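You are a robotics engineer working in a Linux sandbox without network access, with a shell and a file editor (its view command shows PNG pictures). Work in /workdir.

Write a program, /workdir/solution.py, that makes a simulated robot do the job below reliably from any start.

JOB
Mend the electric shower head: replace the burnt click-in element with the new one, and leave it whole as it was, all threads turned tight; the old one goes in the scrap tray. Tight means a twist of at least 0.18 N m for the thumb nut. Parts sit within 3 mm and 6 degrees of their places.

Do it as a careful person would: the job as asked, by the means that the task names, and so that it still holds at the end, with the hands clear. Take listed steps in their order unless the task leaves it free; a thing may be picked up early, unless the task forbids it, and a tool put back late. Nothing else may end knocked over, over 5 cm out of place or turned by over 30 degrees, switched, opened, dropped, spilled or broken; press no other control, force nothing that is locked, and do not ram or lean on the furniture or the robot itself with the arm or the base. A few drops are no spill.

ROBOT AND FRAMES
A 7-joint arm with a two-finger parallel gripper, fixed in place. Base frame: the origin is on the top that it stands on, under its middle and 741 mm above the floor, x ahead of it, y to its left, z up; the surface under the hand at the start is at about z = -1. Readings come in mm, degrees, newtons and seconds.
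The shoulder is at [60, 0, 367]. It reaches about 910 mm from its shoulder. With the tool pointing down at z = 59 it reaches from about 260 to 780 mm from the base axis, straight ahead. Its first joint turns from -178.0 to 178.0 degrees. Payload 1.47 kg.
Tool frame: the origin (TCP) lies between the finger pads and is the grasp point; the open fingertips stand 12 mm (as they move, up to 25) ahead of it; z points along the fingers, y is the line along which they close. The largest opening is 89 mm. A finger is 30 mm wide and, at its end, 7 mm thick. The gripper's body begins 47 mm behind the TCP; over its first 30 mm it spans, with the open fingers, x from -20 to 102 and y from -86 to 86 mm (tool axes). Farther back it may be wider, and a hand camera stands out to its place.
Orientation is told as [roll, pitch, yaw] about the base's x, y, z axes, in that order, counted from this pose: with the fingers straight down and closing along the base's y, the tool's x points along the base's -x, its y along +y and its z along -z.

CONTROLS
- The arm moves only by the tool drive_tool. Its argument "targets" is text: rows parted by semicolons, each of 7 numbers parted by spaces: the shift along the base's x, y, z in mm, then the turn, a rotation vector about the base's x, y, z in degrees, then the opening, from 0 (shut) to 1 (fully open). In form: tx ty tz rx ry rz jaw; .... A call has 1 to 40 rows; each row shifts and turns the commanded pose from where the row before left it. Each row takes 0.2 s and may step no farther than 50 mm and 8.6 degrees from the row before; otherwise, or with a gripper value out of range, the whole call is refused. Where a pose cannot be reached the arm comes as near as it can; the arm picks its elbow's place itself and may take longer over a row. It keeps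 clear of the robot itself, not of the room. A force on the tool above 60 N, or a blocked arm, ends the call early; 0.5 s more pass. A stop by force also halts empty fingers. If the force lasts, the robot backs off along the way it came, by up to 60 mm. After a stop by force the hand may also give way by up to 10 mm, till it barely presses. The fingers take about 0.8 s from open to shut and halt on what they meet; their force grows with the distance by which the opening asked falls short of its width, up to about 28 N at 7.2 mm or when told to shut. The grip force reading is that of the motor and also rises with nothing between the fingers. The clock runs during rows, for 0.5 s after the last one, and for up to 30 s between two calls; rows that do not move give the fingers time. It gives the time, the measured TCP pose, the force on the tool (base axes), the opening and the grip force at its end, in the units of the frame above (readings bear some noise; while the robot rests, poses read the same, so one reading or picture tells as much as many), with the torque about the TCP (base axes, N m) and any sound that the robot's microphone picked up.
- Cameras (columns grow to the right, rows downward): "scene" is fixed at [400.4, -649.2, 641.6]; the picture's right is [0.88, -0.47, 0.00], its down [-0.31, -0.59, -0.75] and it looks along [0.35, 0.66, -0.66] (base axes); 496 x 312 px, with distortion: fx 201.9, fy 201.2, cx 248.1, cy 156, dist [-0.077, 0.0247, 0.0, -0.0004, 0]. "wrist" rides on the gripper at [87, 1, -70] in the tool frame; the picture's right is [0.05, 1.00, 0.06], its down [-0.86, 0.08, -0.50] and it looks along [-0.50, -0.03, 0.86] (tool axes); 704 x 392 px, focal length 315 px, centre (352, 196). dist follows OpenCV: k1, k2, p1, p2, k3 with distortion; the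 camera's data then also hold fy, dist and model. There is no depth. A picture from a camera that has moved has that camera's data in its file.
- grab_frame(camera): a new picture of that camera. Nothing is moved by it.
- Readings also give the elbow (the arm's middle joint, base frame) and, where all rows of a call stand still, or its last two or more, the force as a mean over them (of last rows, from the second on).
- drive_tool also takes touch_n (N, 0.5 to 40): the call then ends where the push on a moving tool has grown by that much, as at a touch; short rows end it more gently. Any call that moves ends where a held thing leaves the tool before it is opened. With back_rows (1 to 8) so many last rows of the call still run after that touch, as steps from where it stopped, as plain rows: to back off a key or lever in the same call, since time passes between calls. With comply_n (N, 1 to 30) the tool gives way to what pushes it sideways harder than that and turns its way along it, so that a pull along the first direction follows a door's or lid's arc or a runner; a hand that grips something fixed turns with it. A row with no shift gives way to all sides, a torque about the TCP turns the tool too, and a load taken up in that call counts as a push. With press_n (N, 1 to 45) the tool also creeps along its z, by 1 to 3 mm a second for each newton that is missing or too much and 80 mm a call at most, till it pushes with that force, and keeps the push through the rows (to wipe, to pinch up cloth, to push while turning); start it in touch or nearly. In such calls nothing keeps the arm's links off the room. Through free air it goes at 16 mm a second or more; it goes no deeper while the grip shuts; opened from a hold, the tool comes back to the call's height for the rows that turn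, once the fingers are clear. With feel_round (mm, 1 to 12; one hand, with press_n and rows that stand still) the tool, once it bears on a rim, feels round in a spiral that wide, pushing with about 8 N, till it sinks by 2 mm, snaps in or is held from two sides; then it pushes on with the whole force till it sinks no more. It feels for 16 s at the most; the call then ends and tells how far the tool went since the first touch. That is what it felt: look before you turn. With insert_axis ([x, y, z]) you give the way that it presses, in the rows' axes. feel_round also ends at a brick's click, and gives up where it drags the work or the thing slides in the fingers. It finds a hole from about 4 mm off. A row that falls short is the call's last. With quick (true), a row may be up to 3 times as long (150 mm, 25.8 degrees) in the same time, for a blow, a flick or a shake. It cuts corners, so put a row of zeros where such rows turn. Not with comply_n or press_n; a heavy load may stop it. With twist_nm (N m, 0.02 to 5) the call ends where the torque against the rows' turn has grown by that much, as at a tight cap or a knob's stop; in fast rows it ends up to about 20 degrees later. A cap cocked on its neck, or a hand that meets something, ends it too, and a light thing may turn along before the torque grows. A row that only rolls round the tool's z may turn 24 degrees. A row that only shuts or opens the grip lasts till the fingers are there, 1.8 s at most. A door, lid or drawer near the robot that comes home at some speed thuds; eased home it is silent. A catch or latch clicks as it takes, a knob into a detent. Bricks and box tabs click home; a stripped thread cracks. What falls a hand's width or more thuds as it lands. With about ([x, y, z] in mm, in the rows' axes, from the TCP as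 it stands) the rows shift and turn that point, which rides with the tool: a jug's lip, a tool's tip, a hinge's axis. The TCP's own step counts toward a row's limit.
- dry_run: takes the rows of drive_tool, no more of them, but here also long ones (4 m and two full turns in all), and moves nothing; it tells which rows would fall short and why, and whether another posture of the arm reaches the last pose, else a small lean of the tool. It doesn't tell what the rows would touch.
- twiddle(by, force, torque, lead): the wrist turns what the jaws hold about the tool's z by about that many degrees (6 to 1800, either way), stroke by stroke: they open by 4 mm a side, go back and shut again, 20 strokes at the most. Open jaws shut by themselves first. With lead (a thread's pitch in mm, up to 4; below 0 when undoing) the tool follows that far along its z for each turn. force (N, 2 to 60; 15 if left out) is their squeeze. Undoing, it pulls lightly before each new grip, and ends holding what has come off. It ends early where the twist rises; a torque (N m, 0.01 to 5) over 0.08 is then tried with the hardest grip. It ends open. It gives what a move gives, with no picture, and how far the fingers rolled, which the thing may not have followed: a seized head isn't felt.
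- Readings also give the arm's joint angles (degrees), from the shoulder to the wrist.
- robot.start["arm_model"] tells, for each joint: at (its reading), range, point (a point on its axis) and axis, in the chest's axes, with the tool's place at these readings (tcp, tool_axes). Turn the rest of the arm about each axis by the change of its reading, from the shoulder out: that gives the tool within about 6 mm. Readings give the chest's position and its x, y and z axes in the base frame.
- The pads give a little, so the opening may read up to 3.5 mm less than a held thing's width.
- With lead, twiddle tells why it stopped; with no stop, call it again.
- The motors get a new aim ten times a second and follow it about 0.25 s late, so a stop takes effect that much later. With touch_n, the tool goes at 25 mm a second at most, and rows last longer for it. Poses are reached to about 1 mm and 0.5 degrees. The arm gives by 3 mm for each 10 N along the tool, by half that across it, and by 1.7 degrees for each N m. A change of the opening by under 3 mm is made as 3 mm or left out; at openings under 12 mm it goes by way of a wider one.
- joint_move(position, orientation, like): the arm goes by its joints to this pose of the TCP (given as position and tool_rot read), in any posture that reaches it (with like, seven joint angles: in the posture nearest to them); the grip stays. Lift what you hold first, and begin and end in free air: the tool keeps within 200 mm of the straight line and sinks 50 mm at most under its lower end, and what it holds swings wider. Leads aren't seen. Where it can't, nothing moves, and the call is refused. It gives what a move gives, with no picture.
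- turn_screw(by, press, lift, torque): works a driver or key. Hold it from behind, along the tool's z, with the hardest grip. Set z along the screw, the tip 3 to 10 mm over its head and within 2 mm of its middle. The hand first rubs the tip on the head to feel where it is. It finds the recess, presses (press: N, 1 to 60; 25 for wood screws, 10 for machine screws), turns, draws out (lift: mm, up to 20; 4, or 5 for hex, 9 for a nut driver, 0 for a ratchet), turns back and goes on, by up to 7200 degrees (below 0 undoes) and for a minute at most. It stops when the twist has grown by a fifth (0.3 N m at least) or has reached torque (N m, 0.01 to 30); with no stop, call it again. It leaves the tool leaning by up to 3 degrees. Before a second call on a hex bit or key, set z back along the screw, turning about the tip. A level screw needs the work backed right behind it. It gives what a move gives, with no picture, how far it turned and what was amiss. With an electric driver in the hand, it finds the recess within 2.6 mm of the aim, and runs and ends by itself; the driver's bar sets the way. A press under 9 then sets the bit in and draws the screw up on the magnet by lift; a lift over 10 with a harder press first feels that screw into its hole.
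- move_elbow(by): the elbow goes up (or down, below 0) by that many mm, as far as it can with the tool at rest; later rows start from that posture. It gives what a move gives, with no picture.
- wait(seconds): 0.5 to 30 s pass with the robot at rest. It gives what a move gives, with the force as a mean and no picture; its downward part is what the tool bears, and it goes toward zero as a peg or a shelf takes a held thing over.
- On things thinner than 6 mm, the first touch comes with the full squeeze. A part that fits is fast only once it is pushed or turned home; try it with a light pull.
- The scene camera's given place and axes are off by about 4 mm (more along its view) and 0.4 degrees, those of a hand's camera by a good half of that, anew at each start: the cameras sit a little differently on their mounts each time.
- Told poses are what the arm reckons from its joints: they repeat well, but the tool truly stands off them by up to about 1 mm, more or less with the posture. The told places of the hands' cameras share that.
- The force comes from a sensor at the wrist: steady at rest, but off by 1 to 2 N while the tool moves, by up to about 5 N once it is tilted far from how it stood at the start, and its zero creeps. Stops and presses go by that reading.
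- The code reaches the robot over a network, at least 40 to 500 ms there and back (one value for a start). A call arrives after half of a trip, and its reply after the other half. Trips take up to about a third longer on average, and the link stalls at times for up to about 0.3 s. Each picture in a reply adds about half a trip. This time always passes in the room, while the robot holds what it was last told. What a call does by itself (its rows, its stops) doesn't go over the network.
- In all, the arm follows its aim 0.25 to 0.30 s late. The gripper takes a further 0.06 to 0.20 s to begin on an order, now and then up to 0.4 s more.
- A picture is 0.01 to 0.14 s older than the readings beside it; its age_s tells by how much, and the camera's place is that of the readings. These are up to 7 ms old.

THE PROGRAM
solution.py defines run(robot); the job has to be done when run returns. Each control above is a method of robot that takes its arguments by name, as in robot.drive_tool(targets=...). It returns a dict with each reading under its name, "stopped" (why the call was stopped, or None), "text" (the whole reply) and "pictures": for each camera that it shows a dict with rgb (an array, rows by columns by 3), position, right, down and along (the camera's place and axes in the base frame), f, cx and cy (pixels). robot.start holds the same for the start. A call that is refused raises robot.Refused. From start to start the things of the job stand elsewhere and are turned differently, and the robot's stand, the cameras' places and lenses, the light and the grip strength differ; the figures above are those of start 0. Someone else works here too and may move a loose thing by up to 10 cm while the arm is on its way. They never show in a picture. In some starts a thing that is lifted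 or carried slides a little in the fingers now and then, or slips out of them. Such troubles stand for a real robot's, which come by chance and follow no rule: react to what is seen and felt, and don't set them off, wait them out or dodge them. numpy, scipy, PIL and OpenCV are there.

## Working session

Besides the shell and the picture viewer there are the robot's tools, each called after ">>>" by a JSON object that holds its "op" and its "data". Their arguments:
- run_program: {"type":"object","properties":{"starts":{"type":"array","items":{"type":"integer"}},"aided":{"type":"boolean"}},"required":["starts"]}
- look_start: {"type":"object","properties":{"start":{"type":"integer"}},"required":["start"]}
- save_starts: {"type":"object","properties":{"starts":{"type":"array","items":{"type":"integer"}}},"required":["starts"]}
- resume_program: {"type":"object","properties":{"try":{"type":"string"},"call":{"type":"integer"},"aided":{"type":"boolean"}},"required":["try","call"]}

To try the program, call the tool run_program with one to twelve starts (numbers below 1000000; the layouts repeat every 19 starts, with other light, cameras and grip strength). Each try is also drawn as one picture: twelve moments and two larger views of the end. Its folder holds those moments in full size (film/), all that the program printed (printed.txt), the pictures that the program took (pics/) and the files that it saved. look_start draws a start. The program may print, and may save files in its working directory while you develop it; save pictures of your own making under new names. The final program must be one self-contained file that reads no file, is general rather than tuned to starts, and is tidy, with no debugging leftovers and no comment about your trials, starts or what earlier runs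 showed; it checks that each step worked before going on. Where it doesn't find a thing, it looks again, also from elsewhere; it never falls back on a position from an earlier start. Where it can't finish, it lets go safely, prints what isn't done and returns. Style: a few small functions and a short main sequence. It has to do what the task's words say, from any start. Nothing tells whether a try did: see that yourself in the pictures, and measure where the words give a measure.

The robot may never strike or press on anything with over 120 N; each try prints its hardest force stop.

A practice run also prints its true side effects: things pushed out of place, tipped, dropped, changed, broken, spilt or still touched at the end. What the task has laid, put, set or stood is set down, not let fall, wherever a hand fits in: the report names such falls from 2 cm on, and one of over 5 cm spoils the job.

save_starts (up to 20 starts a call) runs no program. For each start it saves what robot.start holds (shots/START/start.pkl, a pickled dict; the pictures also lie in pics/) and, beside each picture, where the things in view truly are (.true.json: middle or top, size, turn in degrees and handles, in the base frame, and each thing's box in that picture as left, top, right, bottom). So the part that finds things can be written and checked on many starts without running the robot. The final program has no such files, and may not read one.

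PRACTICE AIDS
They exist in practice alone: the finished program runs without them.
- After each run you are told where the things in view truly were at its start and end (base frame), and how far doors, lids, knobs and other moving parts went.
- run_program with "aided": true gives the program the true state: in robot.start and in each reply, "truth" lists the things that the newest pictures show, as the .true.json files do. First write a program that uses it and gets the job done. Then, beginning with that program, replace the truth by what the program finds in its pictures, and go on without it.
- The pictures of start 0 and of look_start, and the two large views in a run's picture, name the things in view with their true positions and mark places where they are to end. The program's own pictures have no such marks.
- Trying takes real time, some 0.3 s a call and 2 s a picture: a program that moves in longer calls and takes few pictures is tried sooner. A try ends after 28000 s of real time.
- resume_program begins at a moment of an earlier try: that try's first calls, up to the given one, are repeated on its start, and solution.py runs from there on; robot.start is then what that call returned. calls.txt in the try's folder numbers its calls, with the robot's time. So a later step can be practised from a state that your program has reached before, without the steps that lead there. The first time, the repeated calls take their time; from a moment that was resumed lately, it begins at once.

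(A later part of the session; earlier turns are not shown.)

```bash
cd /workdir; cat dev/head.py dev/bench.py dev/parts.py
```

```text
# ---------------------------------------------------------------- the shower head

# Sizes are nominal and get multiplied by the measured scale; heights count from the top of the plate's knob.
NUT_ANGLES, NUT_RADIUS = (-90, 30, 150), 89.7
SPRAY_HOLES = np.vstack([radius * level(np.arange(count) * 360 / count) + z * UP for count, radius, z in
                         ((30, 43.63, -19.16), (24, 33.96, -16.89), (18, 24.27, -14.61), (6, 8.7, 0.0))])


def spot_head(view):
    """Rough (centre, yaw, scale) from the rings of spray holes and the dark nuts round them, or None."""
    grid = plane(view.points(view.centre, 115.0), 500, 1.0)
    spots = view.points(hole_spots(view, grid[500, 500]), 115.0) - grid[0, 0]
    dots = np.histogram2d(spots[:, 0], spots[:, 1], [np.arange(1002) - 0.5] * 2)[0].astype(np.float32)
    radius = np.linalg.norm(plane(np.zeros(3), 70, 1.0), axis=-1)
    best = (0, None, None)
    for scale in np.arange(0.9, 1.24, 0.025):
        rings = np.cos(np.pi * (radius / scale - 24.27) / 4.84) * (abs(radius / scale - 33.96) < 14.5)
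        votes = cv2.filter2D(dots, -1, rings)
        best = max(best, (votes.max(), grid.reshape(-1, 3)[votes.argmax()], scale), key=lambda b: b[0])
    votes, centre, scale = best
    LOG("spot_head", votes)
    if votes < 33:
        return None
    yaws = np.arange(120.0)
    nuts = centre + scale * NUT_RADIUS * level(yaws[:, None] + NUT_ANGLES)
    grey = view.colours(nuts[:, :, None, None] + plane(np.zeros(3), 9, 3.0)).max(-1).reshape(120, -1)
    grey = np.where(np.isnan(grey), np.nanmedian(grey), grey)
    return centre + 17 * UP, yaws[grey.mean(1).argmin()], scale


def spray_holes(centre, yaw, scale):
    return centre + scale * SPRAY_HOLES @ turn(yaw * UP).T


def hole_spots(view, centre):
    return view.dots(3 * view.f / np.linalg.norm(view.eye - centre))


def vote_shift(view, spots, holes, reach):
    """(votes, level shift) that lays the most holes on dark spots."""
    shifts = (view.points(spots[None], holes[:, None, 2:]) - holes[:, None]).reshape(-1, 3)
    edges = np.arange(-reach, reach + 0.1, 0.5)
    votes = blur(np.histogram2d(shifts[:, 0], shifts[:, 1], [edges, edges])[0], 1.2) * 9
    i, j = np.unravel_index(votes.argmax(), votes.shape)
    return votes[i, j], np.array([edges[i] + 0.25, edges[j] + 0.25, 0.0])


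def pair_holes(view, spots, holes, within):
    gaps, nearest = cKDTree(spots).query(view.pixels(holes))
    return gaps < within, spots[nearest[gaps < within]]


def fit_head(views, centre, yaw, scale):
    """Fits the plate's pose and scale and the camera's mounting error to the spray holes in all views."""
    spots = [hole_spots(view, centre) for view in views]
    pairs = []
    for view, seen in zip(views, spots):
        guesses = [spray_holes(centre, yaw + a, scale * k) for a in np.arange(-4, 4.1) for k in np.arange(0.9, 1.1, 0.015)]
        (_, shift), holes = max(((vote_shift(view, seen, holes, 30), holes) for holes in guesses), key=lambda g: g[0][0])
        pairs.append(pair_holes(view, seen, holes + shift, 2.5))

    def misses(q):
        out = [q[5:8] / 10, q[8:] / 1.0]
        for view, (used, pixels) in zip(views, pairs):
            view.remount(q[5:])
            out.append((view.pixels(spray_holes(q[:3], q[3], q[4])[used]) - pixels).ravel())
        return np.concatenate(out)

    q = np.r_[centre, yaw, scale, np.zeros(6)]
    for _ in range(3):
        q = optimize.least_squares(misses, q, loss="soft_l1", f_scale=0.4, x_scale="jac").x
        spread = misses(q).std()
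        pairs = [pair_holes(view, seen, spray_holes(q[:3], q[3], q[4]), 1.5) for view, seen in zip(views, spots)]
    LOG("fit_head", q, [int(used.sum()) for used, _ in pairs], spread)
    if spread > 0.6 or sum(used.sum() > 35 for used, _ in pairs) < len(views) - 1:
        return None
    return q[:3], q[3], q[4], q[5:]


def pipe_yaw(view, white, centre, yaw, scale):
    """Of the plate's three like yaws, the one whose y axis runs along the white water pipe."""
    def unlike_plate(trial):
        pipe = centre + scale * (np.outer([72, 76, 80, 112, 116, 120], level(trial + 90)) - 76 * UP)
        return np.nanmean(np.linalg.norm(tint(view.colours(pipe)) - white, axis=-1))
    return wrap(min((yaw, yaw + 120, yaw + 240), key=unlike_plate))


class Head:
    """The shower head's frame: the origin is the top of the plate's knob, y runs along the pipe."""

    def __init__(self, centre, yaw, scale, white=None):
        self.centre, self.yaw, self.scale, self.white = centre, yaw, scale, white
        self.axes = turn(yaw * UP)

    def point(self, x=0.0, y=0.0, z=0.0):
        return self.centre + self.scale * self.axes @ [x, y, z]


def measure_head(hand, centre, yaw, scale):
    """Views the plate from all round, which also calibrates the camera. None if it is not the plate."""
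    views = []
    for distance, pitch, twist, aside in ((300, 26, 0, 0), (170, 0, 0, 95), (170, 0, 0, -95), (165, -15, 0, 0),
                                          (140, 0, 100, 0), (140, 0, -100, 0)):
        place, axes = hand.viewpoint(centre, distance, pitch, twist)
        hand.go(at(place + aside * axes[:, 1], max(place[2], centre[2] + 55)), axes)
        views.append(hand.view("cal"))
    fit = fit_head(views, centre, yaw, scale)
    if fit is None:
        return None
    centre, yaw, scale, hand.mount = fit
    white = np.nanmedian(tint(views[0].colours(centre + 13 * scale * level(np.arange(0, 360, 10)))), 0)
    return Head(centre, pipe_yaw(views[0], white, centre, yaw, scale), scale, white)


def find_head(hand):
    """Looks round from high up, with the hand kept near the robot, till the head is seen."""
    first = heading(hand.place - SHOULDER)
    for pitch, side in product((28, 42, 18), (-1, -2, 0, -3, 1, -4, 2)):
        around = SHOULDER + 410 * level(first + np.copysign(24, first) * side)
        pose = at(around, 410), hand.viewpoint(around, 0, pitch)[1]
        if abs(hand.joints[6]) > 60 and hand.place[2] > 280:
            hand.jump(*pose)
        else:
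            hand.go(at(hand.aim, max(hand.aim[2], 340)))
            hand.go(*pose)
        rough = spot_head(hand.view("search"))
        if rough is not None:
            hand.go(*hand.overhead(rough[0], 340))
            rough = spot_head(hand.view("confirm"))
        head = None if rough is None else measure_head(hand, *rough)
        if head:
            return head
    raise Trouble("the shower head was not found")


# ---------------------------------------------------------------- the bench

# Places to look down on, in the head's axes; the first four show all of the bench that is needed.
STATIONS = ((-230, 90), (-130, -230), (130, -230), (230, 90), (0, -130), (130, 0), (-130, 0), (380, -100), (-380, -100))
FRONT_EDGE, SIDE_EDGE, WALL = -385, 600, 380
ROBOT_STAND = (np.array([0.0, 44.0, 0.0]), np.eye(3), [140, 176, 118], 16)


def ramp(value, zero, one):
    return np.clip((value - zero) / (one - zero), 0, 1)


def gaps(points, solid):
    """Distances to a solid: (middle, axes, half sizes, rounding) of an upright box with rounded sides."""
    middle, axes, half, rounding = solid
    out = np.maximum(abs((points - middle) @ axes) - half, 0)
    return np.hypot(np.maximum(np.hypot(out[..., 0], out[..., 1]) - rounding, 0), out[..., 2])


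class Bench:
    """The bench top round the head: its colour, its bare places and what stands on it."""

    def __init__(self, head):
        self.head, self.parts = head, set()
        self.top = head.point(z=-108.5)[2] - 24
        self.fixture = self.fixture_solids(head.scale)

    def point(self, x, y, z=0.0):
        return at(self.head.centre, self.top) + self.head.axes @ [x, y, z]

    def local(self, points):
        return (points - self.point(0, 0)) @ self.head.axes

    def fixture_solids(self, s):
        """The head with its ears, pipe and base plate, and the slotted block beside it."""
        axes, height = self.head.axes, self.head.centre[2] - self.top
        ears = [(self.head.point(*(70 * level(a) - 36 * UP)), axes @ turn(a * UP), [19 * s, 0, 26 * s], 15 * s) for a in NUT_ANGLES]
        return ears + [(self.point(0, 30), axes, [60, 90, 18], 15), (self.point(220, 50), axes, np.multiply([29, 24, 15], s), 0),
                       (self.point(0, 95), axes, [30, 45, 70 * s], 0), (self.point(0, 0), axes, [0, 0, height], 18 * s),
                       (self.point(0, 0), axes, [0, 0, height - 20 * s], 62 * s), ROBOT_STAND]

    def survey(self, hand):
        """Learns the top's colour, where it is bare, and where the leaflet's slope begins."""
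        views = []
        for station in STATIONS[:4]:
            hand.go(*hand.overhead(self.point(*station), 430), FULL_OPENING)
            views.append(hand.view("survey"))
        flat = plane(np.zeros(3), 600, 5.0)
        self.grid = self.point(0, 0) + flat @ self.head.axes.T
        colours = np.array([view.colours(self.grid) for view in views])
        front = (abs(flat[..., 0]) < 200) & (abs(flat[..., 1] + 250) < 100)
        self.wood = np.nanmedian(tint(colours[:, front]), (0, 1)) - self.head.white
        bare = (self.likeness(colours, "wood") > 0.5).any(0) & (flat[..., 1] > FRONT_EDGE)
        paper = ndimage.binary_opening(~bare & (flat[..., 1] > 135), np.ones((1, 9))) | (flat[..., 1] > WALL - 50)
        self.slope_foot = flat[:, 0, 0], ndimage.minimum_filter(flat[0, paper.argmax(1), 1], 7) - 5
        self.room = 5.0 * ndimage.distance_transform_edt(ndimage.median_filter(bare, 5) & self.covers(self.grid))
        return views

    def covers(self, points):
        x, y, _ = np.moveaxis(self.local(points), -1, 0)
        before_robot = (points[..., 0] > -40) & (np.hypot(points[..., 0], points[..., 1]) > 150)
        return before_robot & (abs(x) < SIDE_EDGE) & (y > FRONT_EDGE) & (y < np.interp(x, *self.slope_foot) + 15)

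    def likeness(self, log, colour):
        """How much each log colour looks like the named one, from 0 to 1."""
        tints = tint(log) - self.head.white
        red, yellow, woody = tints[..., 0], tints[..., 1], tints @ self.wood / (self.wood @ self.wood)
        usual = abs(red - self.wood[0]) < 0.1
        redder, lighter = (value - (np.median(value[usual]) if usual.any() else np.nan) for value in (red, log[..., 0]))
        return {"wood": ramp(woody, 0.4, 0.7) * ramp(redder, 0.3, 0.1),
                "red": ramp(redder, 0.06, 0.19),
                "orange": ramp(redder / np.clip(0.57 - self.wood[0], 0.1, 0.19), 0.35, 1),
                "green": ramp(red, 0.0, -0.3) * ramp(yellow, -0.2, 0.0),
                "blue": ramp(yellow, -0.05, -0.3),
                "dark": ramp(woody + 0.8 * lighter, 0.35, 0.05) * ramp(redder, 0.25, 0.1),
                "pale": ramp(woody, 0.8, 0.5) * ramp(abs(red), 0.4, 0.25) * ramp(yellow, -0.35, -0.2)}[colour].astype(np.float32)

    def loose_solids(self, but):
        return [solid for part in self.parts - {but} for solid in part.solids]

    def hide_others(self, view, part):
        """Leaves out of the picture the known things that could be taken for this part."""
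        for middle, axes, half, rounding in self.loose_solids(part) + self.fixture[:-1] * bool({"dark", "pale"} & set(part.colours)):
            corners = box_corners(np.negative(half), half)[:, None] + rounding * level(np.arange(0, 360, 30))
            view.hide(np.maximum(middle + corners.reshape(-1, 3) @ axes.T, [-np.inf, -np.inf, self.top]))
        return view

    def clearance(self, points, but=None):
        """Distances from these points to the nearest thing that stands on the bench or behind it."""
        x, y, z = np.moveaxis(self.local(points), -1, 0)
        slope = np.maximum(0.34 * z - 0.94 * (y - np.interp(x, *self.slope_foot)), z - 300)
        return np.min([slope, WALL - y] + [gaps(points, solid) for solid in self.fixture + self.loose_solids(but)], 0)


# ---------------------------------------------------------------- loose parts

def rod(radius, low, high, upper_radius=None):
    circle = level(np.arange(0, 360, 15))
    return np.vstack([radius * circle + low * UP, (upper_radius or radius) * circle + high * UP])


def plate_ear(angle):
    return np.array([[x, side * y, z] for x, y in ((54, 22), (96, 11), (103, 5)) for side in (-1, 1) for z in (0, 4)]) @ turn(angle * UP).T


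NUT = [rod(7.7, 0, 6.2), np.vstack([rod(12.5, 6.2, 18.8), 20.3 * UP])]
ELEMENT = [rod(8, 0, 7) * [0.4, 1, 1], rod(14, 7, 11), rod(11.6, 11, 39), rod(11.6, 39, 42), rod(4, 42, 50)]
NEW_ELEMENT_COLOURS = {"orange": (0.4, 1, 0.3, 1, 1), "pale": (0.1, 0, 0.5, 0, 0)}  # their shares in each piece
PLATE = [*map(plate_ear, NUT_ANGLES), rod(61, 0, 8), rod(61, 8, 21, 47), rod(17, 21, 40)]
TRAY = [np.array([[a * x, b * y, z] for x, y, z in ((54, 45, 0), (57, 47, 29)) for a in (-1, 1) for b in (-1, 1)])]
# Colour; convex pieces; tilts at which it can rest; width and height of its grip; height of the fingertips when it stands;
# height of its foot in the head; depth of its fit.
KINDS = {"thumb nut": ("dark", NUT, (0, 57, 90, 180), 25, 12.8, 6, -35.3, 9),
         "spray plate": ("pale", PLATE, (0,), 34, 33, 29, -40, 14),
         "restrictor": ("red", [rod(4, 0, 10), rod(15, 10, 18)], (0, 42.3, 90, 180), 30, 14, 11.5, -38.3, 9),
         "strainer": ("green", [rod(40, 0, 3), rod(17.5, 3, 12)], (0,), 36, 8, 5, -41, 12),
         "chamber": ("pale", [rod(27, 0, 59), rod(11, 59, 70)], (0, 90), 54, 38, 43, -99.8, 56),
         "spacer": ("blue", [rod(19, 0, 10)], (0, 90), 38, 5, 2.2, -56.8, 9),
         "burnt element": ("dark", ELEMENT, (0, 94.5, 32), 23.2, 26.5, 29, -98.8, 8),
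         "new element": (None, ELEMENT, (0, 94.5, 32), 23.2, 26.5, 17, -98.8, 8),
         "scrap tray": ("red", TRAY, (0,), 0, 0, 0, 0, 0)}


class Part:
    """A loose thing: its shape about its middle, its seat in the head, and where it was last known to be."""

    def __init__(self, name, head, offset=(0.0, 0.0)):
        scale = 1.0 if name == "scrap tray" else head.scale
        self.name, colour, pieces, self.tilts, *sizes = name, *KINDS[name]
        self.width, waist, tips, foot, self.depth = np.multiply(scale, sizes)
        points = scale * np.vstack(pieces)
        self.half, self.radius = points[:, 2].max() / 2, np.hypot(points[:, 0], points[:, 1]).max()
        self.points, self.pieces = points - self.half * UP, [scale * piece - self.half * UP for piece in pieces]
        self.colours = {colour: [1] * len(pieces)} if colour else NEW_ELEMENT_COLOURS
        self.grain, self.good_score = max(self.radius / 45, 1), 0.73 if name in ("new element", "scrap tray") else 0.87
        self.waist, self.grip_height = waist - self.half, tips - self.half + tip_length(self.width)
        self.seat = head.point(*offset) + (foot + self.half) * UP
        self.stuck, self.below = None, 0.0  # a part that sticks under it, and how far down that reaches
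        self.note(self.seat, head.axes)

    def note(self, middle, frame):
        self.middle, self.frame, self.yaw = middle, frame, heading(frame[:, 1]) - 90
        self.tilt = min(self.tilts, key=lambda tilt: abs(np.cos(np.radians(tilt)) - frame[2, 2]))
        self.solids = [drum(middle + piece @ frame.T, self.below) for piece in self.pieces]
        if self.name == "scrap tray":
            self.solids = [(middle, frame, [52, 42, self.half], 10)]

    def at_rest(self, place, tilt, yaw):
        """Its (middle, frame) when it rests on that place."""
        frame = turn(yaw * UP) @ turn([0, tilt, 0])
        return place + (self.below - (self.points @ frame[2]).min()) * UP, frame

    def drops(self, tilt):
        """The gaps over the bench at which it may be let go without tipping over."""
        return (0, 3, 6) if tilt or self.radius > 3 * self.half else (0,)

    def yaws(self, place, tilt):
        """The yaws that look different at this tilt."""
        if tilt:
            return easy_yaw(place) + np.arange(0, 360 if tilt < 180 else 1, 12)
        return self.yaw + np.array({"spray plate": range(-60, 60, 6), "scrap tray": range(0, 180, 9)}.get(self.name, [0]))


def drum(points, below):
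    """The upright cylinder round these points and what hangs under them, as a solid."""
    low, high = points.min(0) - below * UP, points.max(0)
    return (low + high) / 2, np.eye(3), (high - low) / 2 * UP, apart(points.T, (low + high) / 2).max()


def silhouette(part, shares, middle, frame, eye, size, cell):
    """The part as it looks from `eye` against the level plane through its middle, and a window round it."""
    image = np.zeros((6 * size + 3,) * 2, np.float32)
    eye_height = (eye - middle) @ frame[:, 2]
    for piece, share in sorted(zip(part.pieces, shares), key=lambda p: -abs(p[0][:, 2].mean() - eye_height)):
        rays = middle + piece @ frame.T - eye
        flat = eye - middle + rays * (middle[2] - eye[2]) / rays[:, 2:]
        corners = np.round((3 * flat[:, 1::-1] / cell + 3 * size + 1) * 16).astype(np.int32)
        cv2.fillConvexPoly(image, cv2.convexHull(np.ascontiguousarray(corners)), share, shift=4)
    shape = blur(cv2.resize(image, None, fx=1 / 3, fy=1 / 3, interpolation=cv2.INTER_AREA), np.hypot(0.7, part.grain / cell))
    return shape, (ndimage.distance_transform_edt(shape < 0.1) * cell < 6).astype(np.float32)


def match(bench, part, views, middle, frames, reach, cell):
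    """For each frame the (score, middle, frame) at which the part's outline best covers its colour in the views."""
    size = int((part.radius + 1.6 * part.half + 8) / cell)
    grid = plane(middle, (round(reach / cell) + size) * cell, cell)
    layers = list(product(views, part.colours))
    maps = [bench.likeness(view.colours(grid), colour) * bench.covers(grid) for view, colour in layers]
    maps = [(blur(np.nan_to_num(like), part.grain / cell), np.where(np.isnan(like), 0.25, 1).astype(np.float32)) for like in maps]
    places, fits = grid[size:-size, size:-size].reshape(-1, 3), []
    vacant = bench.clearance(places, part) > 5 if reach > 20 else 1
    for frame in frames:
        common = total = 0
        for (view, colour), (like, seen) in zip(layers, maps):
            shape, window = silhouette(part, part.colours[colour], middle, frame, view.eye, size, cell)
            common = common + cv2.matchTemplate(like, shape, cv2.TM_CCORR)
            total = total + cv2.matchTemplate(like ** 2, window, cv2.TM_CCORR) + cv2.matchTemplate(seen, shape ** 2, cv2.TM_CCORR)
        score = (2 * common / total).ravel() * vacant
        fits.append((score.max(), places[score.argmax()], frame))
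    return sorted(fits, key=lambda fit: -fit[0])


def sight(bench, part, views, near, reach, tilts=None):
    """The best (score, middle, frame) of the part at rest within `reach` of a place."""
    fits, cell = [], max(part.radius, 20) / 40
    for tilt, sunk in product(tilts or part.tilts, {0, part.below}):
        middles, frames = zip(*(part.at_rest(at(near, bench.top - sunk), tilt, yaw) for yaw in part.yaws(near, tilt)))
        for _, middle, frame in match(bench, part, views, middles[0], frames, reach, 2.5 * cell)[:4]:
            turned = [turn(yaw * UP) @ frame for yaw in (np.arange(-5, 5.1) if len(frames) > 1 else [0])]
            fits.append(match(bench, part, views, middle, turned, 8 * cell, min(cell, 1.0))[0])
    FITS(part, fits, views)
    return max(fits, key=lambda fit: fit[0])


def look_at(hand, bench, part, target, earlier=()):
    """A picture of that place, from as near as the things round it allow, and from another side than the earlier ones."""
    def cost(further, pitch, twist):
        place, axes = hand.viewpoint(target, distance + further, pitch, twist)
        ray = unit(place + axes @ hand.eye - target)
        hidden = ramp(bench.clearance(target + np.outer(range(50, 200, 15), ray), part).min(), 28, 0)
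        alike = sum(ramp(ray @ unit(view.eye - target), 0.4, 1) for view in earlier)
        return further / 70 + strain(place, axes) + abs(twist) / 100 + abs(pitch - 10) / 30 + 5 * hidden + 10 * alike, place, axes

    distance = 130 + 1.9 * part.radius
    options = product((0, 50, 100, 170, 260), (-25, -8, 10, 26, 40, 55), (0, -50, 50, -100, 100))
    for total, place, axes in sorted((cost(*option) for option in options), key=lambda c: c[0]):
        if total < np.inf and min(room_at(bench, place, axes, FULL_OPENING, load=hand.load())) > 20:
            travel(hand, bench, place, axes)
            break
    return bench.hide_others(hand.view("look " + part.name), part)


def guesses(hand, bench, part):
    """Places where the part may be: where it was last known, then whatever looks like it from high up."""
    last = at(part.middle, bench.top)
    yield part.at_rest(last, part.tilt, part.yaw)[0]
    for station in [last] + sorted((bench.point(*station) for station in STATIONS), key=lambda place: apart(place, last)):
        travel(hand, bench, *hand.overhead(station, 430))
        view = bench.hide_others(hand.view("wide " + part.name), part)
        score, middle, _ = sight(bench, part, [view], station, 300)
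        LOG("wide", part.name, score, middle)
        if score > 0.5:
            yield middle


def examine(hand, bench, part, near, doubt):
    """(score, middle, frame, view) of the part near this place. If it is not as it was left, it takes two views to tell."""
    view = look_at(hand, bench, part, near)
    score, middle, frame = sight(bench, part, [view], near, 8, [part.tilt])
    if doubt or score < part.good_score or np.linalg.norm(middle - part.middle) > 3:
        score, middle, frame = sight(bench, part, [view], near, 130)
        LOG("rough", score, middle)
        if score > 0.45:
            view = view if apart(middle, near) < 25 else look_at(hand, bench, part, middle)
            score, middle, frame = sight(bench, part, [view, look_at(hand, bench, part, middle, [view])], middle, 14)
    SEEN(part, score, middle, frame)
    return score, middle, frame, view


def locate(hand, bench, part, doubt=False):
    """Finds how the part rests on the bench, and returns a view of it."""
    fits = []
    for near in guesses(hand, bench, part):
        fits.append(examine(hand, bench, part, near, doubt))
        if fits[-1][0] > part.good_score:
            break
    score, middle, frame, view = max(fits, key=lambda fit: fit[0])
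    if score < 0.6:
        raise NotFound(f"the {part.name} was not found")
    if middle[2] < bench.top + part.below:
        part.below = 0.0
    part.note(middle, frame)
    return view
```

```bash
cd /workdir; cat dev/plan.py dev/dbg.py
```

```text
# ---------------------------------------------------------------- planning

def box_balls(low, high, step, radius=0.0):
    spans = [np.linspace(a + radius, b - radius, int(np.ceil((b - a - 2 * radius) / step)) + 1) for a, b in zip(low, high)]
    return np.array([[*point, radius] for point in product(*spans)])


@lru_cache
def hand_balls(opening):
    """Balls (centre, radius) that fill the fingers, the gripper's body, the camera and the wrist, in the tool frame."""
    fingers = [box_balls(*box, *size) for box, size in zip(finger_boxes(opening), ((6, 0), (8, 2), (14, 4), (16, 4)) * 2)]
    body = [((-24, -56, -135), (30, 56, -45)), ((-58, -28, -135), (0, 28, -74)), ((20, -35, -115), (108, 35, -50))]
    return np.vstack(fingers + [box_balls(*box, 16, 10) for box in body] + [[[0, 0, z, 42] for z in range(-150, -260, -20)]])


def balls_at(place, axes, opening, load=np.zeros((0, 4))):
    """The hand, its load and the near end of the forearm as balls in the base frame."""
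    balls = np.vstack([hand_balls(round(opening)), load])
    wrist = place - 247 * axes[:, 2]
    hinge = unit(np.cross(axes[:, 2], at(wrist - SHOULDER, 0)))
    joint = wrist + 76 * np.cross(axes[:, 2], hinge)
    forearm = [joint + a * hinge + b * unit(SHOULDER + 50 * UP - joint) for a, b in product((-40, 0, 40), (0, 45, 90, 135))]
    return np.vstack([place + balls[:, :3] @ axes.T, forearm]), np.r_[balls[:, 3], [45] * 12]


def room_at(bench, place, axes, opening, but=None, load=np.zeros((0, 4))):
    """How far the hand is from the things on the bench, and from its top."""
    centres, radii = balls_at(place, axes, opening, load)
    return (bench.clearance(centres, but) - radii).min(), (centres[:, 2] - radii).min() - bench.top


def strain(place, axes):
    """How awkward a pose is for the arm; infinite where it is out of reach."""
    wrist = place - 247 * axes[:, 2] - SHOULDER
    along = wrist @ axes[:, 2]
    stretch = np.hypot(along, np.sqrt(wrist @ wrist - along ** 2) - 76)
    inner = np.hypot(wrist[0], wrist[1])
    bearing, _, _, twist, *lean = to_polar(place, axes)
    twist, lean = abs(twist) / 120, np.linalg.norm(lean) / 60
    behind = ramp(bearing + 15 * (twist + lean), 85, 105)
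    if stretch > 648 or inner < 205 or twist > 1.15:
        return np.inf
    return twist ** 2 + lean ** 2 + 4 * (twist * lean) ** 2 + ramp(stretch, 590, 640) + ramp(inner, 270, 200) + 2 * behind


def effort(bench, part, place, axes, opening, way=UP):
    """The cost of coming in to this pose from the direction `way`; infinite where it can't be done."""
    cost = max(strain(place, axes), strain(place + 45 * way, axes))
    for offset in (0 * way, 22 * way, 45 * way, 45 * way + 35 * UP, 45 * way + 70 * UP):
        if cost < np.inf:
            room, height = room_at(bench, place + offset, axes, opening, part)
            cost += np.inf if room < 1 or height < 0.5 else 4 / room * (1 if offset.any() else 2)
    return cost


def tip_depth(axes, width):
    """How far the lowest corner of the fingertips is under the TCP."""
    return 15 * abs(axes[2, 0]) - tip_length(width) * axes[2, 2]


def upright_grips(part):
    """Grips (penalty, place, axes, width, opening) on a standing part; a leaning hand is only for moving it to a better place."""
    for twist, lean in product(range(-105, 106, 15), (0, -20, 20, 40, 55)):
        axes = downward(easy_yaw(part.middle) + twist, lean)
        pinch = part.middle + (part.grip_height - tip_length(part.width) + 11) * UP
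        yield (8 if lean else 0), pinch - (tip_length(part.width) - 11) * axes[:, 2], axes, part.width, part.width + 18


def least_tilt(part, place, axes):
    """How near to upright the part can be put down from this grip."""
    for tilt in part.tilts:
        raising = turn((tilt - part.tilt) * part.frame[:, 1])
        height = ((place - part.middle - part.points @ part.frame.T) @ raising[2]).max() + max(part.drops(tilt))
        raised = raising @ axes
        if tilt == part.tilt or (height > tip_depth(raised, part.width) + 0.8 and raised[2, 0] > -0.6 and raised[2, 2] < -0.49):
            return tilt


def waist_grips(part, top):
    """Grips across a toppled part, with the pads clear of its wider pieces; those that can raise it come first."""
    waist, tip = part.middle + part.waist * part.frame[:, 2], tip_length(part.width)
    waist[2] = max(waist[2], top + 8.2)
    wider = part.middle + part.points[abs(part.points[:, 1]) > part.width / 2 + 0.7] @ part.frame.T
    for turned, lean in product((0, 180), np.arange(-45, 61, 7.5)):
        axes, options = downward(part.yaw + turned, -lean if turned else lean), []
        for across, depth in product(range(-10, 11, 2), (3, 4.5, 6.5, 9, 12)):
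            place = waist - axes @ [across, 0, tip - depth]
            x, _, z = ((wider - place) @ axes).T
            if place[2] - tip_depth(axes, part.width) > top + 1.8 and not ((abs(x) < 16.5) & (z < tip + 1.5)).any():
                tilt = least_tilt(part, place, axes)
                options.append((bool(tilt) + tilt / 30 + 3 / min(depth, 15 - abs(across)), place))
        if options and (lean < 50 or abs(to_polar(waist, axes)[3]) < 20):
            penalty, place = min(options, key=lambda option: option[0])
            for aside in (0, -5, 5, -8, 8):
                yield penalty + (aside / 6) ** 2, place + aside * axes[:, 1], axes, part.width, part.width + 18


def end_grips(part, top):
    """Grips on a toppled part from end to end or from corner to corner, for where its sides are out of reach."""
    points = part.points @ part.frame.T
    for turned, slant in product((90, -90), range(-55, 56, 11)):
        yaw = part.yaw + turned + slant
        across = points @ level(yaw + 90)
        width, ends = np.ptp(across), [points[across > across.max() - 1].mean(0), points[across < across.min() + 1].mean(0)]
        for lean, aside in product(range(-50, 51, 5), (0, -6, 6, -11, 11)):
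            axes = downward(yaw, lean)
            pinch = part.middle + at(np.mean(ends, 0), 0) - aside * axes[:, 0]
            depth = (top + 2 + tip_depth(axes, width) - pinch[2]) / -axes[2, 2]
            spread = abs(at(ends[0] - ends[1], 0) @ axes) / 2
            margin = min(tip_length(width) - depth - spread[2], 15 - abs(aside) - spread[0])
            if margin > 3 and width + 9 < FULL_OPENING:
                yield 2.5 + part.tilt / 30 + abs(slant) / 12 + 8 / margin, pinch - depth * axes[:, 2], axes, width, width + 9


def best_grip(bench, part, failed=()):
    """The easiest Grip on the part where it now rests, unlike the ones that failed."""
    grips = [*waist_grips(part, bench.top), *end_grips(part, bench.top)] if part.tilt else upright_grips(part)
    best = np.inf, None
    for penalty, place, axes, width, opening in sorted(grips, key=lambda g: g[0] + strain(*g[1:3])):
        penalty += 2 * sum(apart(place, grip.place) < 15 and np.linalg.norm(axes - grip.axes) < 0.8 for grip in failed)
        for extra, way in ((0, UP), (0.5, -axes[:, 2])):
            if penalty + extra + strain(place, axes) < best[0]:
                cost = penalty + extra + effort(bench, part, place, axes, opening, way)
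                best = min(best, (cost, Grip(place, axes, width, opening, way)), key=lambda b: b[0])
    LOG("grip cost", part.name, best[0])
    if best[1] is None:
        raise Trouble(f"the {part.name} lies where the hand can't get at it")
    return best[1]


def free_spots(bench, part):
    """Bare places (penalty, place) for the part: before its seat, and the roomier the better. The plate has first choice."""
    spots, bare = bench.grid[::2, ::2].reshape(-1, 3), bench.room[::2, ::2].ravel()
    spare, plate = np.minimum(bare + 10, bench.clearance(spots)) - part.radius, Part("spray plate", bench.head)
    if plate.name not in (other.name for other in bench.parts | {part}):
        spare = np.minimum(spare, apart(spots.T, next(free_spots(bench, plate))[1]) - plate.radius - part.radius)
    penalty = (apart(spots.T, part.seat - 50 * bench.head.axes[:, 1]) / 100 + 3 * ramp(abs(apart(spots.T, SHOULDER) - 450), 150, 250)
               + 3 * ramp(spare, 45, 10) + 2 * ramp(bench.clearance(spots + 110 * UP), 110, 60) + np.where(spare > 12, 0, np.inf))
    for _ in range(12):
        spot = spots[penalty.argmin()]
        yield penalty.min(), spot
        penalty[apart(spots.T, spot) < 50] = np.inf


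def clearing(bench, part):
    """A place near by with room for a hand that comes in low from the robot's side, or leans the other way."""
    def cost(spot):
        low, back = (effort(bench, part, spot + 32 * UP, downward(easy_yaw(spot), lean), part.width + 18) for lean in (60, -33))
        return min(low, 20) + min(back, 10) + apart(spot, part.middle) / 500

    return min(bench.grid[::8, ::8][bench.room[::8, ::8] > 60], key=cost)


def best_drop(hand, bench, rests):
    """Of these (penalty, (middle, frame)) for the held part, the tool pose for the easiest."""
    best = np.inf, None
    poses = [(penalty, hand.pose_for(*rest)) for penalty, rest in rests]
    for penalty, pose in sorted(poses, key=lambda p: p[0] + strain(*p[1])):
        if penalty + strain(*pose) < best[0]:
            best = min(best, (penalty + effort(bench, hand.held, *pose, hand.width + 16), pose), key=lambda b: b[0])
    LOG("drop cost", hand.held.name, best[0])
    if best[1] is None:
        raise Trouble(f"there is no way to put the {hand.held.name} down")
    return best[1]


def rests_for(bench, part):
    """Standing at a free place; or else, for a toppled part, in the open and tilted toward the robot."""
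    for (penalty, spot), yaw, gap in product(free_spots(bench, part), range(0, 360, 15), part.drops(0)):
        yield penalty + gap, part.at_rest(spot + (gap - part.below) * UP, 0, yaw)
    spot = clearing(bench, part) if part.tilt else None
    for tilt in part.tilts[1:part.tilts.index(part.tilt) + 1]:
        for yaw, gap in product(range(-180, 180, 10), part.drops(tilt)):
            yield 12 + tilt / 15 + abs(yaw) / 25 + gap / 3, part.at_rest(spot + gap * UP, tilt, easy_yaw(spot) + yaw)


def legs(start, end):
    """Poses that split a way into pieces short enough for joint moves."""
    change = to_polar(*end) - to_polar(*start)
    return arc(start, end, 1 + int(max(abs(change[0]) / 70, np.linalg.norm(change[4:]) / 45)))


def joint_path(hand, start, end):
    """The poses that the tool passes in those joint moves."""
    joints = hand.arm.posture(*start, like=hand.joints)
    for leg in legs(start, end):
        for joints in np.linspace(joints, hand.arm.posture(*leg), 16):
            yield hand.arm.pose(joints)


def lowest_clear(floor, is_clear):
    """The lowest height from `floor` up that passes the test."""
    for z in np.arange(min(floor, 400), 420, 10):
        if is_clear(z):
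            return z
    raise Trouble("there is no clear way for the hand")


def carry(hand, bench, place, axes):
    """Takes the held part to this pose, as low over the bench as the things on it allow."""
    def clear_height(spot, turned):
        return lowest_clear(floor, lambda z: min(room_at(bench, at(spot, z), turned, hand.width, load=hand.load())) > 22)

    start, floor = (hand.aim, hand.aim_axes), min(hand.aim[2], place[2])
    poses = [start] + arc(start, (place, axes), len(steps(start, (at(place, hand.aim[2]), axes), 14)))
    needed = ndimage.maximum_filter([hand.aim[2], *(clear_height(*pose) for pose in poses), place[2]], 3)[1:-1]
    heights = [max(needed - 14 * abs(np.arange(len(poses)) - index)) for index in range(len(poses))]
    hand.go(place, axes, via=[(at(spot, z), turned) for (spot, turned), z in zip(poses, heights)])


def travel(hand, bench, place, axes, opening=FULL_OPENING):
    """Goes to this pose clear of everything. An empty hand goes up, across by its joints, and down while it opens."""
    def ends(z):
        return (at(hand.aim, max(z, hand.aim[2])), hand.aim_axes), (at(place, max(z, place[2])), axes)

    def is_clear(z):
        poses = chain(ends(z), arc(*ends(z), 24), joint_path(hand, *ends(z)))
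        return all(min(room_at(bench, *pose, max(hand.width, opening))) > 14 for pose in poses)

    if hand.held:
        return carry(hand, bench, place, axes)
    start, end = ends(lowest_clear(min(hand.aim[2], place[2]), is_clear))
    if start[0][2] > hand.aim[2] + 1:
        hand.go(*start)
    for leg in legs(start, end):
        hand.jump(*leg)
    if np.linalg.norm(hand.aim - place) > 1 or opening != hand.opening:
        hand.go(place, axes, opening)

import pickle, sys, time as _time
np.set_printoptions(suppress=True,precision=2,linewidth=170)
sys.stdout=open('log.txt','w',1)
def LOG(*a): print(*[round(float(v),2) if isinstance(v,(float,np.floating)) else v for v in a])
NPIC=[0]; LAST=[None]; UNTIL=None
def MOVED(h,rows,o):
    r=h.now; q=to_polar(h.place,h.axes); st=r['stopped'] or ''
    for k,v in (('force on the tool changed','TOUCH'),('torque grew','TWIST'),('it sank','SANK')):
        if k in st: st=v+st[14:17]
    print('  m t',r['time'],'n',len(rows),','.join('%s=%s'%(k[:5],v) for k,v in o.items()),'p',*r['position'],'d',*(h.place-h.aim).round(1),'tw %.0f ln %.0f'%(q[3],np.hypot(*q[4:])),'F',*r['wrist_force'],'Tz',r['wrist_torque'][2],'w',r['width'],'j',*map(round,r['joint angles']),st[:200] or (r['text'][r['text'].index('out of reach'):][:130].replace(chr(10),' ') if 'out of reach' in r['text'] else ''),r.get('heard',''))
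def SAVE(h,r,tag,mount=None):
    p=dict(r['pictures']['wrist']); p['tool']=(h.place,h.axes); p['width']=h.width; p['truth']=LAST[0]=r.get('truth'); p['mount']=np.zeros(6) if mount is None else mount; p['hold']=h.hold if h.held else None
    NPIC[0]+=1
    pickle.dump(p,open('v%03d_%s.pkl'%(NPIC[0],tag.replace(' ','_')),'wb'))
def TRUE(part,near):
    ts=[t for t in LAST[0] or [] if part.name.split()[0] in t['name'] and 'centre' in t]
    return min(ts,key=lambda t:apart(t['centre'],near)) if ts else None
def SEEN(part,score,middle,frame):
    t=TRUE(part,middle)
    print('SEEN',NPIC[0],part.name,'%.2f'%score,middle,'tilt %.0f way %.0f'%(np.degrees(np.arccos(np.clip(frame[2,2],-1,1))),heading(frame[:,2])),'from last %.1f'%apart(middle,part.middle),*(('err',middle-t['centre'],'yaw',t['yaw'],'tilt',t['tilt']) if t else ()))
def SHOT(h,tag,part):
    h.view(tag+' '+part.name); m=h.place+h.axes@h.hold[0] if h.held else part.seat if tag in('seated','tight','snug') else part.middle; t=TRUE(part,m)
    print('SHOT',NPIC[0],tag,part.name,*(('true-thought',t['centre']-m,'yaw',t['yaw'],'tilt',t['tilt']) if t else ()))
def FITS(part,fits,views):
    if len(views)>1:
        d={}
        for s,m,f in fits: t=round(np.degrees(np.arccos(np.clip(f[2,2],-1,1)))); d[t]=max(d.get(t,0),round(float(s),3))
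        print('fits',d)
def KEEP(H,h): pickle.dump((H.centre,H.yaw,H.scale,h.mount),open('head.pkl','wb')); print('HEAD',H.centre,H.yaw,H.scale)
def STEP(name,h):
    print('STEP',name,h.now['time'])
    if name==UNTIL: raise KeyError('until')
def safely(f):
    def g(robot):
        try: f(robot)
        except Exception:
            import traceback; traceback.print_exc(file=sys.stdout)
    return g
```

```bash
cd /workdir; cat dev/job.py; cat dev/lib0.py; cat tmp/ed.py
```

```text
# ---------------------------------------------------------------- picking up and putting down

def square_grip(part, middle, twist=0.0):
    """The grip from straight above on a standing part."""
    return Grip(middle + part.grip_height * UP, downward(easy_yaw(middle) + twist), part.width, part.width + 16, UP)


def close_on(hand, part, grip):
    """Comes in the last bit and grips; backs off if the fingers don't find the part as expected."""
    hand.line(grip.place, 5, touch_n=4)
    if np.linalg.norm(hand.place - grip.place) < 3.5:
        hand.grip(0)
        if min(part.width, grip.width) - 4 < hand.width < grip.width + 3.2:
            return hand.take(part)
        hand.grip(grip.opening)
    hand.line(grip.place + 45 * grip.way)
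    raise Missed(f"the {part.name} was not gripped")


def pick_up(hand, bench, part, grip):
    travel(hand, bench, grip.place + 45 * grip.way, grip.axes, grip.opening)
    score, middle, _ = match(bench, part, [bench.hide_others(hand.view("hover " + part.name), part)], part.middle, [part.frame], 8, 1.0)[0]
    SEEN(part, score, middle, part.frame)
    if score < 0.4 or apart(middle, part.middle) > 5:
        raise Missed(f"the {part.name} has moved")
    close_on(hand, part, grip)
    bench.parts.remove(part)
    hand.line(grip.place + 45 * grip.way, 10)


def set_down(hand, bench, part, rests, levels=(0.0,)):
    """Lowers the part onto the easiest of the rests till it bears, which is at one of `levels` above it, and lets go."""
    (place, axes), last = best_drop(hand, bench, rests), np.inf
    travel(hand, bench, place + (max(levels) + 16) * UP, axes)
    while hand.line(at(hand.aim, place[2] - 8), 1.5, touch_n=1.5):
        height = hand.place[2] - place[2]
        part.below = min(levels, key=lambda z: abs(height - z))
        if abs(height - part.below) < 2 or last - height < 1.2:
            break
        last = height
    LOG("set down", part.name, hand.place[2] - place[2])
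    hand.release()
    bench.parts.add(part)
    hand.rise(45)
    SHOT(hand, "parked", part)


def park(hand, bench, part):
    set_down(hand, bench, part, rests_for(bench, part), (0.0, part.below))


def move(hand, bench, part, put=None):
    """Takes the part from wherever it is, regrips till it hangs upright in a square grip, and has `put` place it.

    Without `put` it is left standing, ready for that grip. A part that is missed or lost is looked for and taken anew.
    """
    failed, doubt = [], False
    for _ in range(16):
        try:
            if hand.held:
                park(hand, bench, part)
            if part not in bench.parts:
                (unscrew if part.name == "thumb nut" else lift_out)(hand, bench, part)
                return put(hand, bench, part)
            locate(hand, bench, part, doubt)
            if part.stuck and not part.below:
                fallen, part.stuck = part.stuck, None
                fallen.note(part.middle, part.frame)
                bench.parts.add(fallen)
                move(hand, bench, fallen, put)
                continue
            grip = best_grip(bench, part, failed)
            square = not part.tilt and grip.axes[2, 2] < -0.999
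            if square and not put:
                return
            failed.append(grip)
            pick_up(hand, bench, part, grip)
            failed.clear()
            if square:
                return put(hand, bench, part)
        except Missed as miss:
            print(f"Trying again: {miss}")
            doubt, fell_over_seat = True, 0 < apart(part.middle, part.seat) < 25
            if not hand.held and not fell_over_seat:
                bench.parts.add(part)
    raise Trouble(f"the {part.name} could not be brought to its place")


# ---------------------------------------------------------------- the nuts

def stroke(hand, sense, **options):
    """Turns the nut by two thirds of a turn, following its thread; a sense of 1 undoes it."""
    return hand.drive([hand.still(0)] + [[0, 0, sense / 15, 0, 0, 24 * sense, 0]] * 10, **options)


def wind_back(hand, place, twist):
    """Lets go of the nut and turns the open hand to this twist."""
    opening = hand.width + 11
    hand.drive([[0, 0, hand.place[2] - hand.aim[2], 0, 0, 0, hand.opening], hand.still(opening)])
    hand.settle()
    count = int(abs(twist - hand.twist) / 23.9) + 1
    centring = [*place - hand.aim, *swing(hand.aim_axes[:, 2], -UP), opening]
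    hand.drive([centring] + [[0, 0, 0, 0, 0, (twist - hand.twist) / count, opening]] * count + [hand.still()] * 2)
    hand.settle()


def lifts_off(hand):
    """Whether the held part follows a light pull."""
    free = hand.place[2] + 6
    for _ in range(8):
        hand.bear(-8)
        if hand.place[2] > free or hand.force[2] < hand.idle[2] - 4:
            break
    return hand.place[2] > free


def grip_in_seat(hand, bench, part, twist=0.0, above=0.0):
    """Grips the part where it sits in the head, higher up if the fingers meet it early; returns the place of that grip."""
    grip = square_grip(part, part.seat + above * UP, twist)
    travel(hand, bench, grip.place + 28 * UP, grip.axes, grip.opening)
    raised = (hand.place[2] + 2.5 - grip.place[2]) * UP if hand.line(grip.place, 5, touch_n=4) else 0
    part.note(part.seat + raised, bench.head.axes)
    close_on(hand, part, grip._replace(place=grip.place + raised))
    return grip.place + raised


def unscrew(hand, bench, nut):
    place = grip_in_seat(hand, bench, nut, -120, 1)
    for count in range(1, 18):
        stroke(hand, 1)
        if count > 3 and lifts_off(hand):
            return
        wind_back(hand, place + min(count * 2 / 3, 6) * UP, -120)
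    raise Trouble("a thumb nut does not come off")


def screw_on(hand, bench, nut):
    """Starts the nut on its stud and runs it down till it is snug."""
    axes, turns = downward(easy_yaw(nut.seat) + 120), 0
    home = nut.seat - axes @ hand.hold[0]
    lower_into(hand, bench, nut, home + 7.5 * UP, axes, 4, slack=0)
    for count in range(1, 20):
        stopped = stroke(hand, -1, twist_nm=0.12, **({"press_n": 3} if count < 3 else {}))
        turns += (120 - hand.twist) / 360
        if count == 1 and lifts_off(hand):
            raise Missed("the thumb nut did not take its thread")
        if stopped and turns > 3 and hand.twist > 50:
            LOG("turns", turns)
            hand.release()
            hand.rise(45)
            return SHOT(hand, "snug", nut)
        wind_back(hand, home + max(6 - turns, 0) * UP, 120)
    raise Trouble("a thumb nut does not run down")


def tighten(hand, bench, nut):
    """Turns till the wrist feels well over the twist asked for, as far as the pads can give that."""
    for _ in range(4):
        with suppress(Missed):
            grip_in_seat(hand, bench, nut, 50, -1)
            felt = 0
            while felt < TIGHT + 0.14 and hand.twist > -50:
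                hand.drive([[0, 0, 0, 0, 0, -4, 0]])
                felt = max(felt, hand.torque[2])
            LOG("felt", felt, hand.twist)
            hand.release()
            hand.rise(45)
            if felt > TIGHT + 0.03:
                return SHOT(hand, "tight", nut)
    raise Trouble("a thumb nut does not come tight")


# ---------------------------------------------------------------- the parts inside

def lift_out(hand, bench, part):
    """Pulls the part out of its seat, no harder than it takes."""
    place = grip_in_seat(hand, bench, part)
    for force in range(10, 48, 4):
        hand.bear(-force)
        if hand.place[2] > place[2] + 5:
            if hand.line(at(hand.aim, place[2] + part.depth + part.below + 12), 4, touch_n=30):
                break
            return
    raise Trouble(f"the {part.name} does not come out")


def open_head(hand, bench, nuts):
    """Takes the nuts and the parts over the element off and parks them; returns them in that order."""
    plate, restrictor, strainer, chamber, spacer = stack = [Part(name, bench.head) for name in list(KINDS)[1:6]]
    # The chamber may stick to the strainer. The height at which the strainer comes to rest tells whether it did.
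    strainer.below = strainer.seat[2] - strainer.half - chamber.seat[2] + chamber.half
    for part in nuts + stack:
        if part is not chamber or not strainer.below:
            STEP("out " + part.name, hand)
            move(hand, bench, part, park)
    if strainer.below:
        strainer.stuck = chamber
    return [part for part in nuts + stack if part in bench.parts]


def lower_into(hand, bench, part, place, axes, depth, slack=3.2):
    """Brings the held part to bear at `place`, giving way sideways for the last `depth` mm and feeling round if it sits up."""
    travel(hand, bench, place + (depth + 18) * UP, axes)
    SHOT(hand, "over", part)
    hand.line(place + (depth + 3) * UP, 3, touch_n=4)
    hand.line(place - 8 * UP, 2, touch_n=4, comply_n=1.5)
    if hand.place[2] > place[2] + slack:
        hand.drive([hand.still()] * 2, press_n=8, feel_round=4)
    LOG("seated", part.name, hand.place[2] - place[2])
    if not (-2 if part.below else -6.5) < hand.place[2] - place[2] < 3.2:
        hand.line(at(hand.aim, place[2] + depth + 18), 5)
        raise Missed(f"the {part.name} does not sit right")


def put_back(hand, bench, part):
    """Seats the part, turned as it was unless the wrist needs it a third of a turn further."""
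    poses = [hand.pose_for(part.seat, turn(angle * UP) @ bench.head.axes) for angle in (0, 120, 240)]
    place, axes = min(poses, key=lambda pose: max(strain(*pose), 0.9))
    lower_into(hand, bench, part, place, downward(heading(-axes[:, 0])), max(part.depth, part.below))
    for force in (6, 6, 0):
        hand.bear(force)
    hand.release()
    hand.rise(45)
    SHOT(hand, "seated", part)


def click_in(hand, bench, element):
    """Turns the new element on its socket till the plug drops into the slot, and presses it home."""
    def entered():
        return hand.place[2] < home[2] + 3.5 or "snap" in hand.heard

    axes = downward(easy_yaw(element.seat) - 105)
    home = element.seat - axes @ hand.hold[0]
    travel(hand, bench, home + 25 * UP, axes)
    SHOT(hand, "over", element)
    hand.heard = ""
    hand.line(home, 1.5, touch_n=2)
    for _ in range(18):
        if entered() or hand.twist > 110:
            break
        centring = [[*at(home - hand.place, 0), 0, 0, 0, 0], hand.still(), hand.still()]
        if hand.drive(centring + [[0, 0, 0, 0, 0, 1.5, 0]] * 14, press_n=5, twist_nm=0.05) and not entered():
            hand.drive([[0, 0, 0, 0, 0, -1, 0]] * 3 + [hand.still()] * 4, press_n=5)
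    for force in (*range(8, 49, 4), 50, 50, 50, 50):
        if entered() and "snap" not in hand.heard:
            hand.bear(force)
    hand.bear(0)
    hand.bear(0)
    if "snap" not in hand.heard and (not entered() or lifts_off(hand)):
        hand.rise(25, 5)
        raise Missed("the new element did not click in")
    hand.release()
    hand.rise(45)
    SHOT(hand, "seated", element)


def scrap(hand, bench, tray):
    """Pulls the burnt element out of its socket, stands it in the tray, and sees that it is there."""
    def stand_in_tray(hand, bench, part):
        locate(hand, bench, tray)
        floor = at(tray.middle, bench.top + 3)
        set_down(hand, bench, part, [(np.hypot(x, y) / 15, part.at_rest(floor + tray.frame @ [x, y, 0], 0, yaw))
                                     for x, y, yaw in product((0, -24, 24), (0, -16, 16), range(0, 360, 15))])

    element = Part("burnt element", bench.head)
    for _ in range(3):
        with suppress(NotFound):
            move(hand, bench, element, stand_in_tray)
        bench.parts.remove(element)
        view = locate(hand, bench, tray)
        area = np.nansum(bench.likeness(view.colours(tray.middle + plane(np.zeros(3), 42, 1.0) @ tray.frame.T), "dark"))
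        LOG("in tray", area)
        bench.parts.add(element)
        if area > 200:
            return
    raise Trouble("the burnt element is not in the tray")


# ---------------------------------------------------------------- the job

def size_up(hand):
    """Finds the head, feels its height, and maps the bench with the tray and the new element on it."""
    head = find_head(hand)
    hand.go(head.centre + 45 * UP, downward(easy_yaw(head.centre)), 0)
    hand.grip(0)
    if not hand.rise(-28, 1, touch_n=2) or abs(hand.place[2] - tip_length(0) - head.centre[2]) > 4:
        raise Trouble("the shower head is not where it was seen")
    head.centre[2] = hand.place[2] - tip_length(0)
    hand.rise(180, 40)
    bench = Bench(head)
    KEEP(head, hand)
    views, tray, new = bench.survey(hand), Part("scrap tray", head), Part("new element", head)
    for part in tray, new:
        fits = [sight(bench, part, [bench.hide_others(view, part)], view.points(view.centre, bench.top), 300) for view in views]
        part.note(*max(fits, key=lambda fit: fit[0])[1:])
        bench.parts.add(part)
        locate(hand, bench, part, doubt=True)
    return bench, tray, new


def withdraw(hand, bench):
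    """Puts down what is still held, and takes the hand clear."""
    with suppress(Trouble, hand.robot.Refused):
        if hand.held and lifts_off(hand):
            hand.rise(hand.held.depth + hand.held.below, 4, touch_n=20)
            park(hand, bench, hand.held)
    with suppress(Trouble, hand.robot.Refused):
        if hand.held:
            hand.line(at(hand.aim, bench.top), 3, touch_n=2)
            hand.release()
        hand.line(at(hand.aim, max(hand.aim[2], 300)), 40)


@safely
def run(robot):
    hand, bench = Hand(robot), None
    todo = ["open the head", "scrap the burnt element", "fit the new element", "close the head", "tighten the thumb nuts"]
    try:
        bench, tray, new = size_up(hand)
        nuts = [Part("thumb nut", bench.head, NUT_RADIUS * level(angle)[:2]) for angle in NUT_ANGLES]
        STEP("stand", hand)
        move(hand, bench, new)
        parked = open_head(hand, bench, nuts)
        todo.pop(0)
        STEP("scrap", hand)
        scrap(hand, bench, tray)
        todo.pop(0)
        STEP("click", hand)
        move(hand, bench, new, click_in)
        todo.pop(0)
        for part in reversed(parked):
            STEP("back " + part.name, hand)
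            move(hand, bench, part, screw_on if part in nuts else put_back)
        todo.pop(0)
        for nut in nuts:
            STEP("tighten", hand)
            tighten(hand, bench, nut)
        STEP("DONE", hand)
        print("The shower head is mended.")
    except (Trouble, robot.Refused) as trouble:
        print(f"Stopped: {trouble}. Not done: {', '.join(todo)}.")
    withdraw(hand, bench)
import numpy as np, cv2, pickle
from scipy.spatial.transform import Rotation as Rot
R0=np.diag([-1.,1,-1])
def Rz(a): return Rot.from_euler('z',a,degrees=True).as_matrix()
def Ry(a): return Rot.from_euler('y',a,degrees=True).as_matrix()
def Rx(a): return Rot.from_euler('x',a,degrees=True).as_matrix()
def down(yaw,pitch=0): return Rz(yaw)@Ry(pitch)@R0
class Arm:
    def __init__(s,robot):
        s.r=robot; s.last=robot.start; s.jaw=min(1,s.last['width']/88.8); s.truth={}
        s.note(robot.start)
    def note(s,r):
        if 'position' in r: s.last=r
        if r.get('truth'):
            t=r['truth']
            s.rawtruth=t
        return r
    @property
    def p(s): return np.array(s.last['position'],float)
    @property
    def R(s): return Rot.from_euler('xyz',s.last['tool_rot'],degrees=True).as_matrix()@R0
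    def show(s,tag=''):
        r=s.last
        print(tag,'t',r['time'],'p',r['position'],'rot',r['tool_rot'],'F',r['wrist_force'],'T',r['wrist_torque'],'w',r['width'],'g',r['gripper_force'],'j3',r['joint angles'][2],'j7',r['joint angles'][6],'stop',(r['stopped'] or '')[:60],r.get('heard',''))
    def rows(s,rows,**k):
        t=';'.join(' '.join('%.3f'%v for v in r) for r in rows)
        return s.note(s.r.drive_tool(targets=t,**k))
    def go(s,p=None,R=None,jaw=None,step=40,astep=8,hold=0,**k):
        if jaw is not None: s.jaw=jaw
        d=np.zeros(3) if p is None else np.array(p,float)-s.p
        rv=np.zeros(3) if R is None else Rot.from_matrix(R@s.R.T).as_rotvec(degrees=True)
        n=int(max(1,np.ceil(np.linalg.norm(d)/step),np.ceil(np.linalg.norm(rv)/astep)))
        n=min(n,40-hold)
        return s.rows([[*(d/n),*(rv/n),s.jaw]]*n+[[0]*6+[s.jaw]]*hold,**k)
    def by(s,d,**k): return s.go(s.p+np.array(d,float),**k)
    def grip(s,mm,n=1):
        s.jaw=float(np.clip(mm/88.8,0,1)); return s.rows([[0]*6+[s.jaw]]*n)
    def pic(s,cam='wrist'):
        r=s.r.grab_frame(camera=cam); s.note(r); return r['pictures'][cam]
    def look(s,target,yaw,pitch,dist):
        R=down(yaw,pitch); al=R@np.array([-0.5,0,0.866]); c=np.array(target)-al*dist
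        s.go(c-R@np.array([87,1,-70.]),R,hold=1); s.show('look')
        return s.pic()
    def things(s,name=None):
        t=s.rawtruth
        if isinstance(t,dict):
            t=t['things'] if 'things' in t else sum([(v['things'] if isinstance(v,dict) else v) for v in t.values()],[])
        return [x for x in t if name is None or x['name']==name]
    def jm(s,p,R,like=None):
        e=Rot.from_matrix(R@R0.T).as_euler('xyz',degrees=True)
        if like is None:
            az=np.degrees(np.arctan2(p[1],p[0]-60)); like=[az,10,0,110,0,60,(az-e[2])%360-180]
        return s.note(s.r.joint_move(position=[float(v) for v in p],orientation=[float(v) for v in e],like=[float(v) for v in like]))
    def fine(s,p,R=None,n=2):
        for i in range(n):
            s.go(p,R,hold=0); e=s.p-np.array(p)
            print('  err',e.round(2),end='')
            if np.abs(e).max()<.25: break
        print()
    def tell(s,*names):
        for t in s.things():
            if any(n in t['name'] for n in names): print('   ',*t.values())
def sub(name,*pairs):
    p=f'/workdir/dev/{name}.py'; s=open(p).read()
    for a,b in zip(pairs[::2],pairs[1::2]):
        assert s.count(a)==1,(s.count(a),a)
        s=s.replace(a,b)
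    open(p,'w').write(s)
def redef(name,fn,text):
    """Replace a top-level def/class or method by name."""
    import re
    p=f'/workdir/dev/{name}.py'; L=open(p).read().split('\n')
    i=[k for k,l in enumerate(L) if re.match(r'\s*(def|class) %s\b'%fn,l)]; assert len(i)==1,(fn,i); i=i[0]
    ind=len(L[i])-len(L[i].lstrip()); j=i+1
    while j<len(L) and (not L[j].strip() or len(L[j])-len(L[j].lstrip())>ind): j+=1
    while not L[j-1].strip(): j-=1
    L[i:j]=text.strip('\n').split('\n') if text else []
    open(p,'w').write(re.sub(r'\n{4,}','\n\n\n','\n'.join(L)))
```

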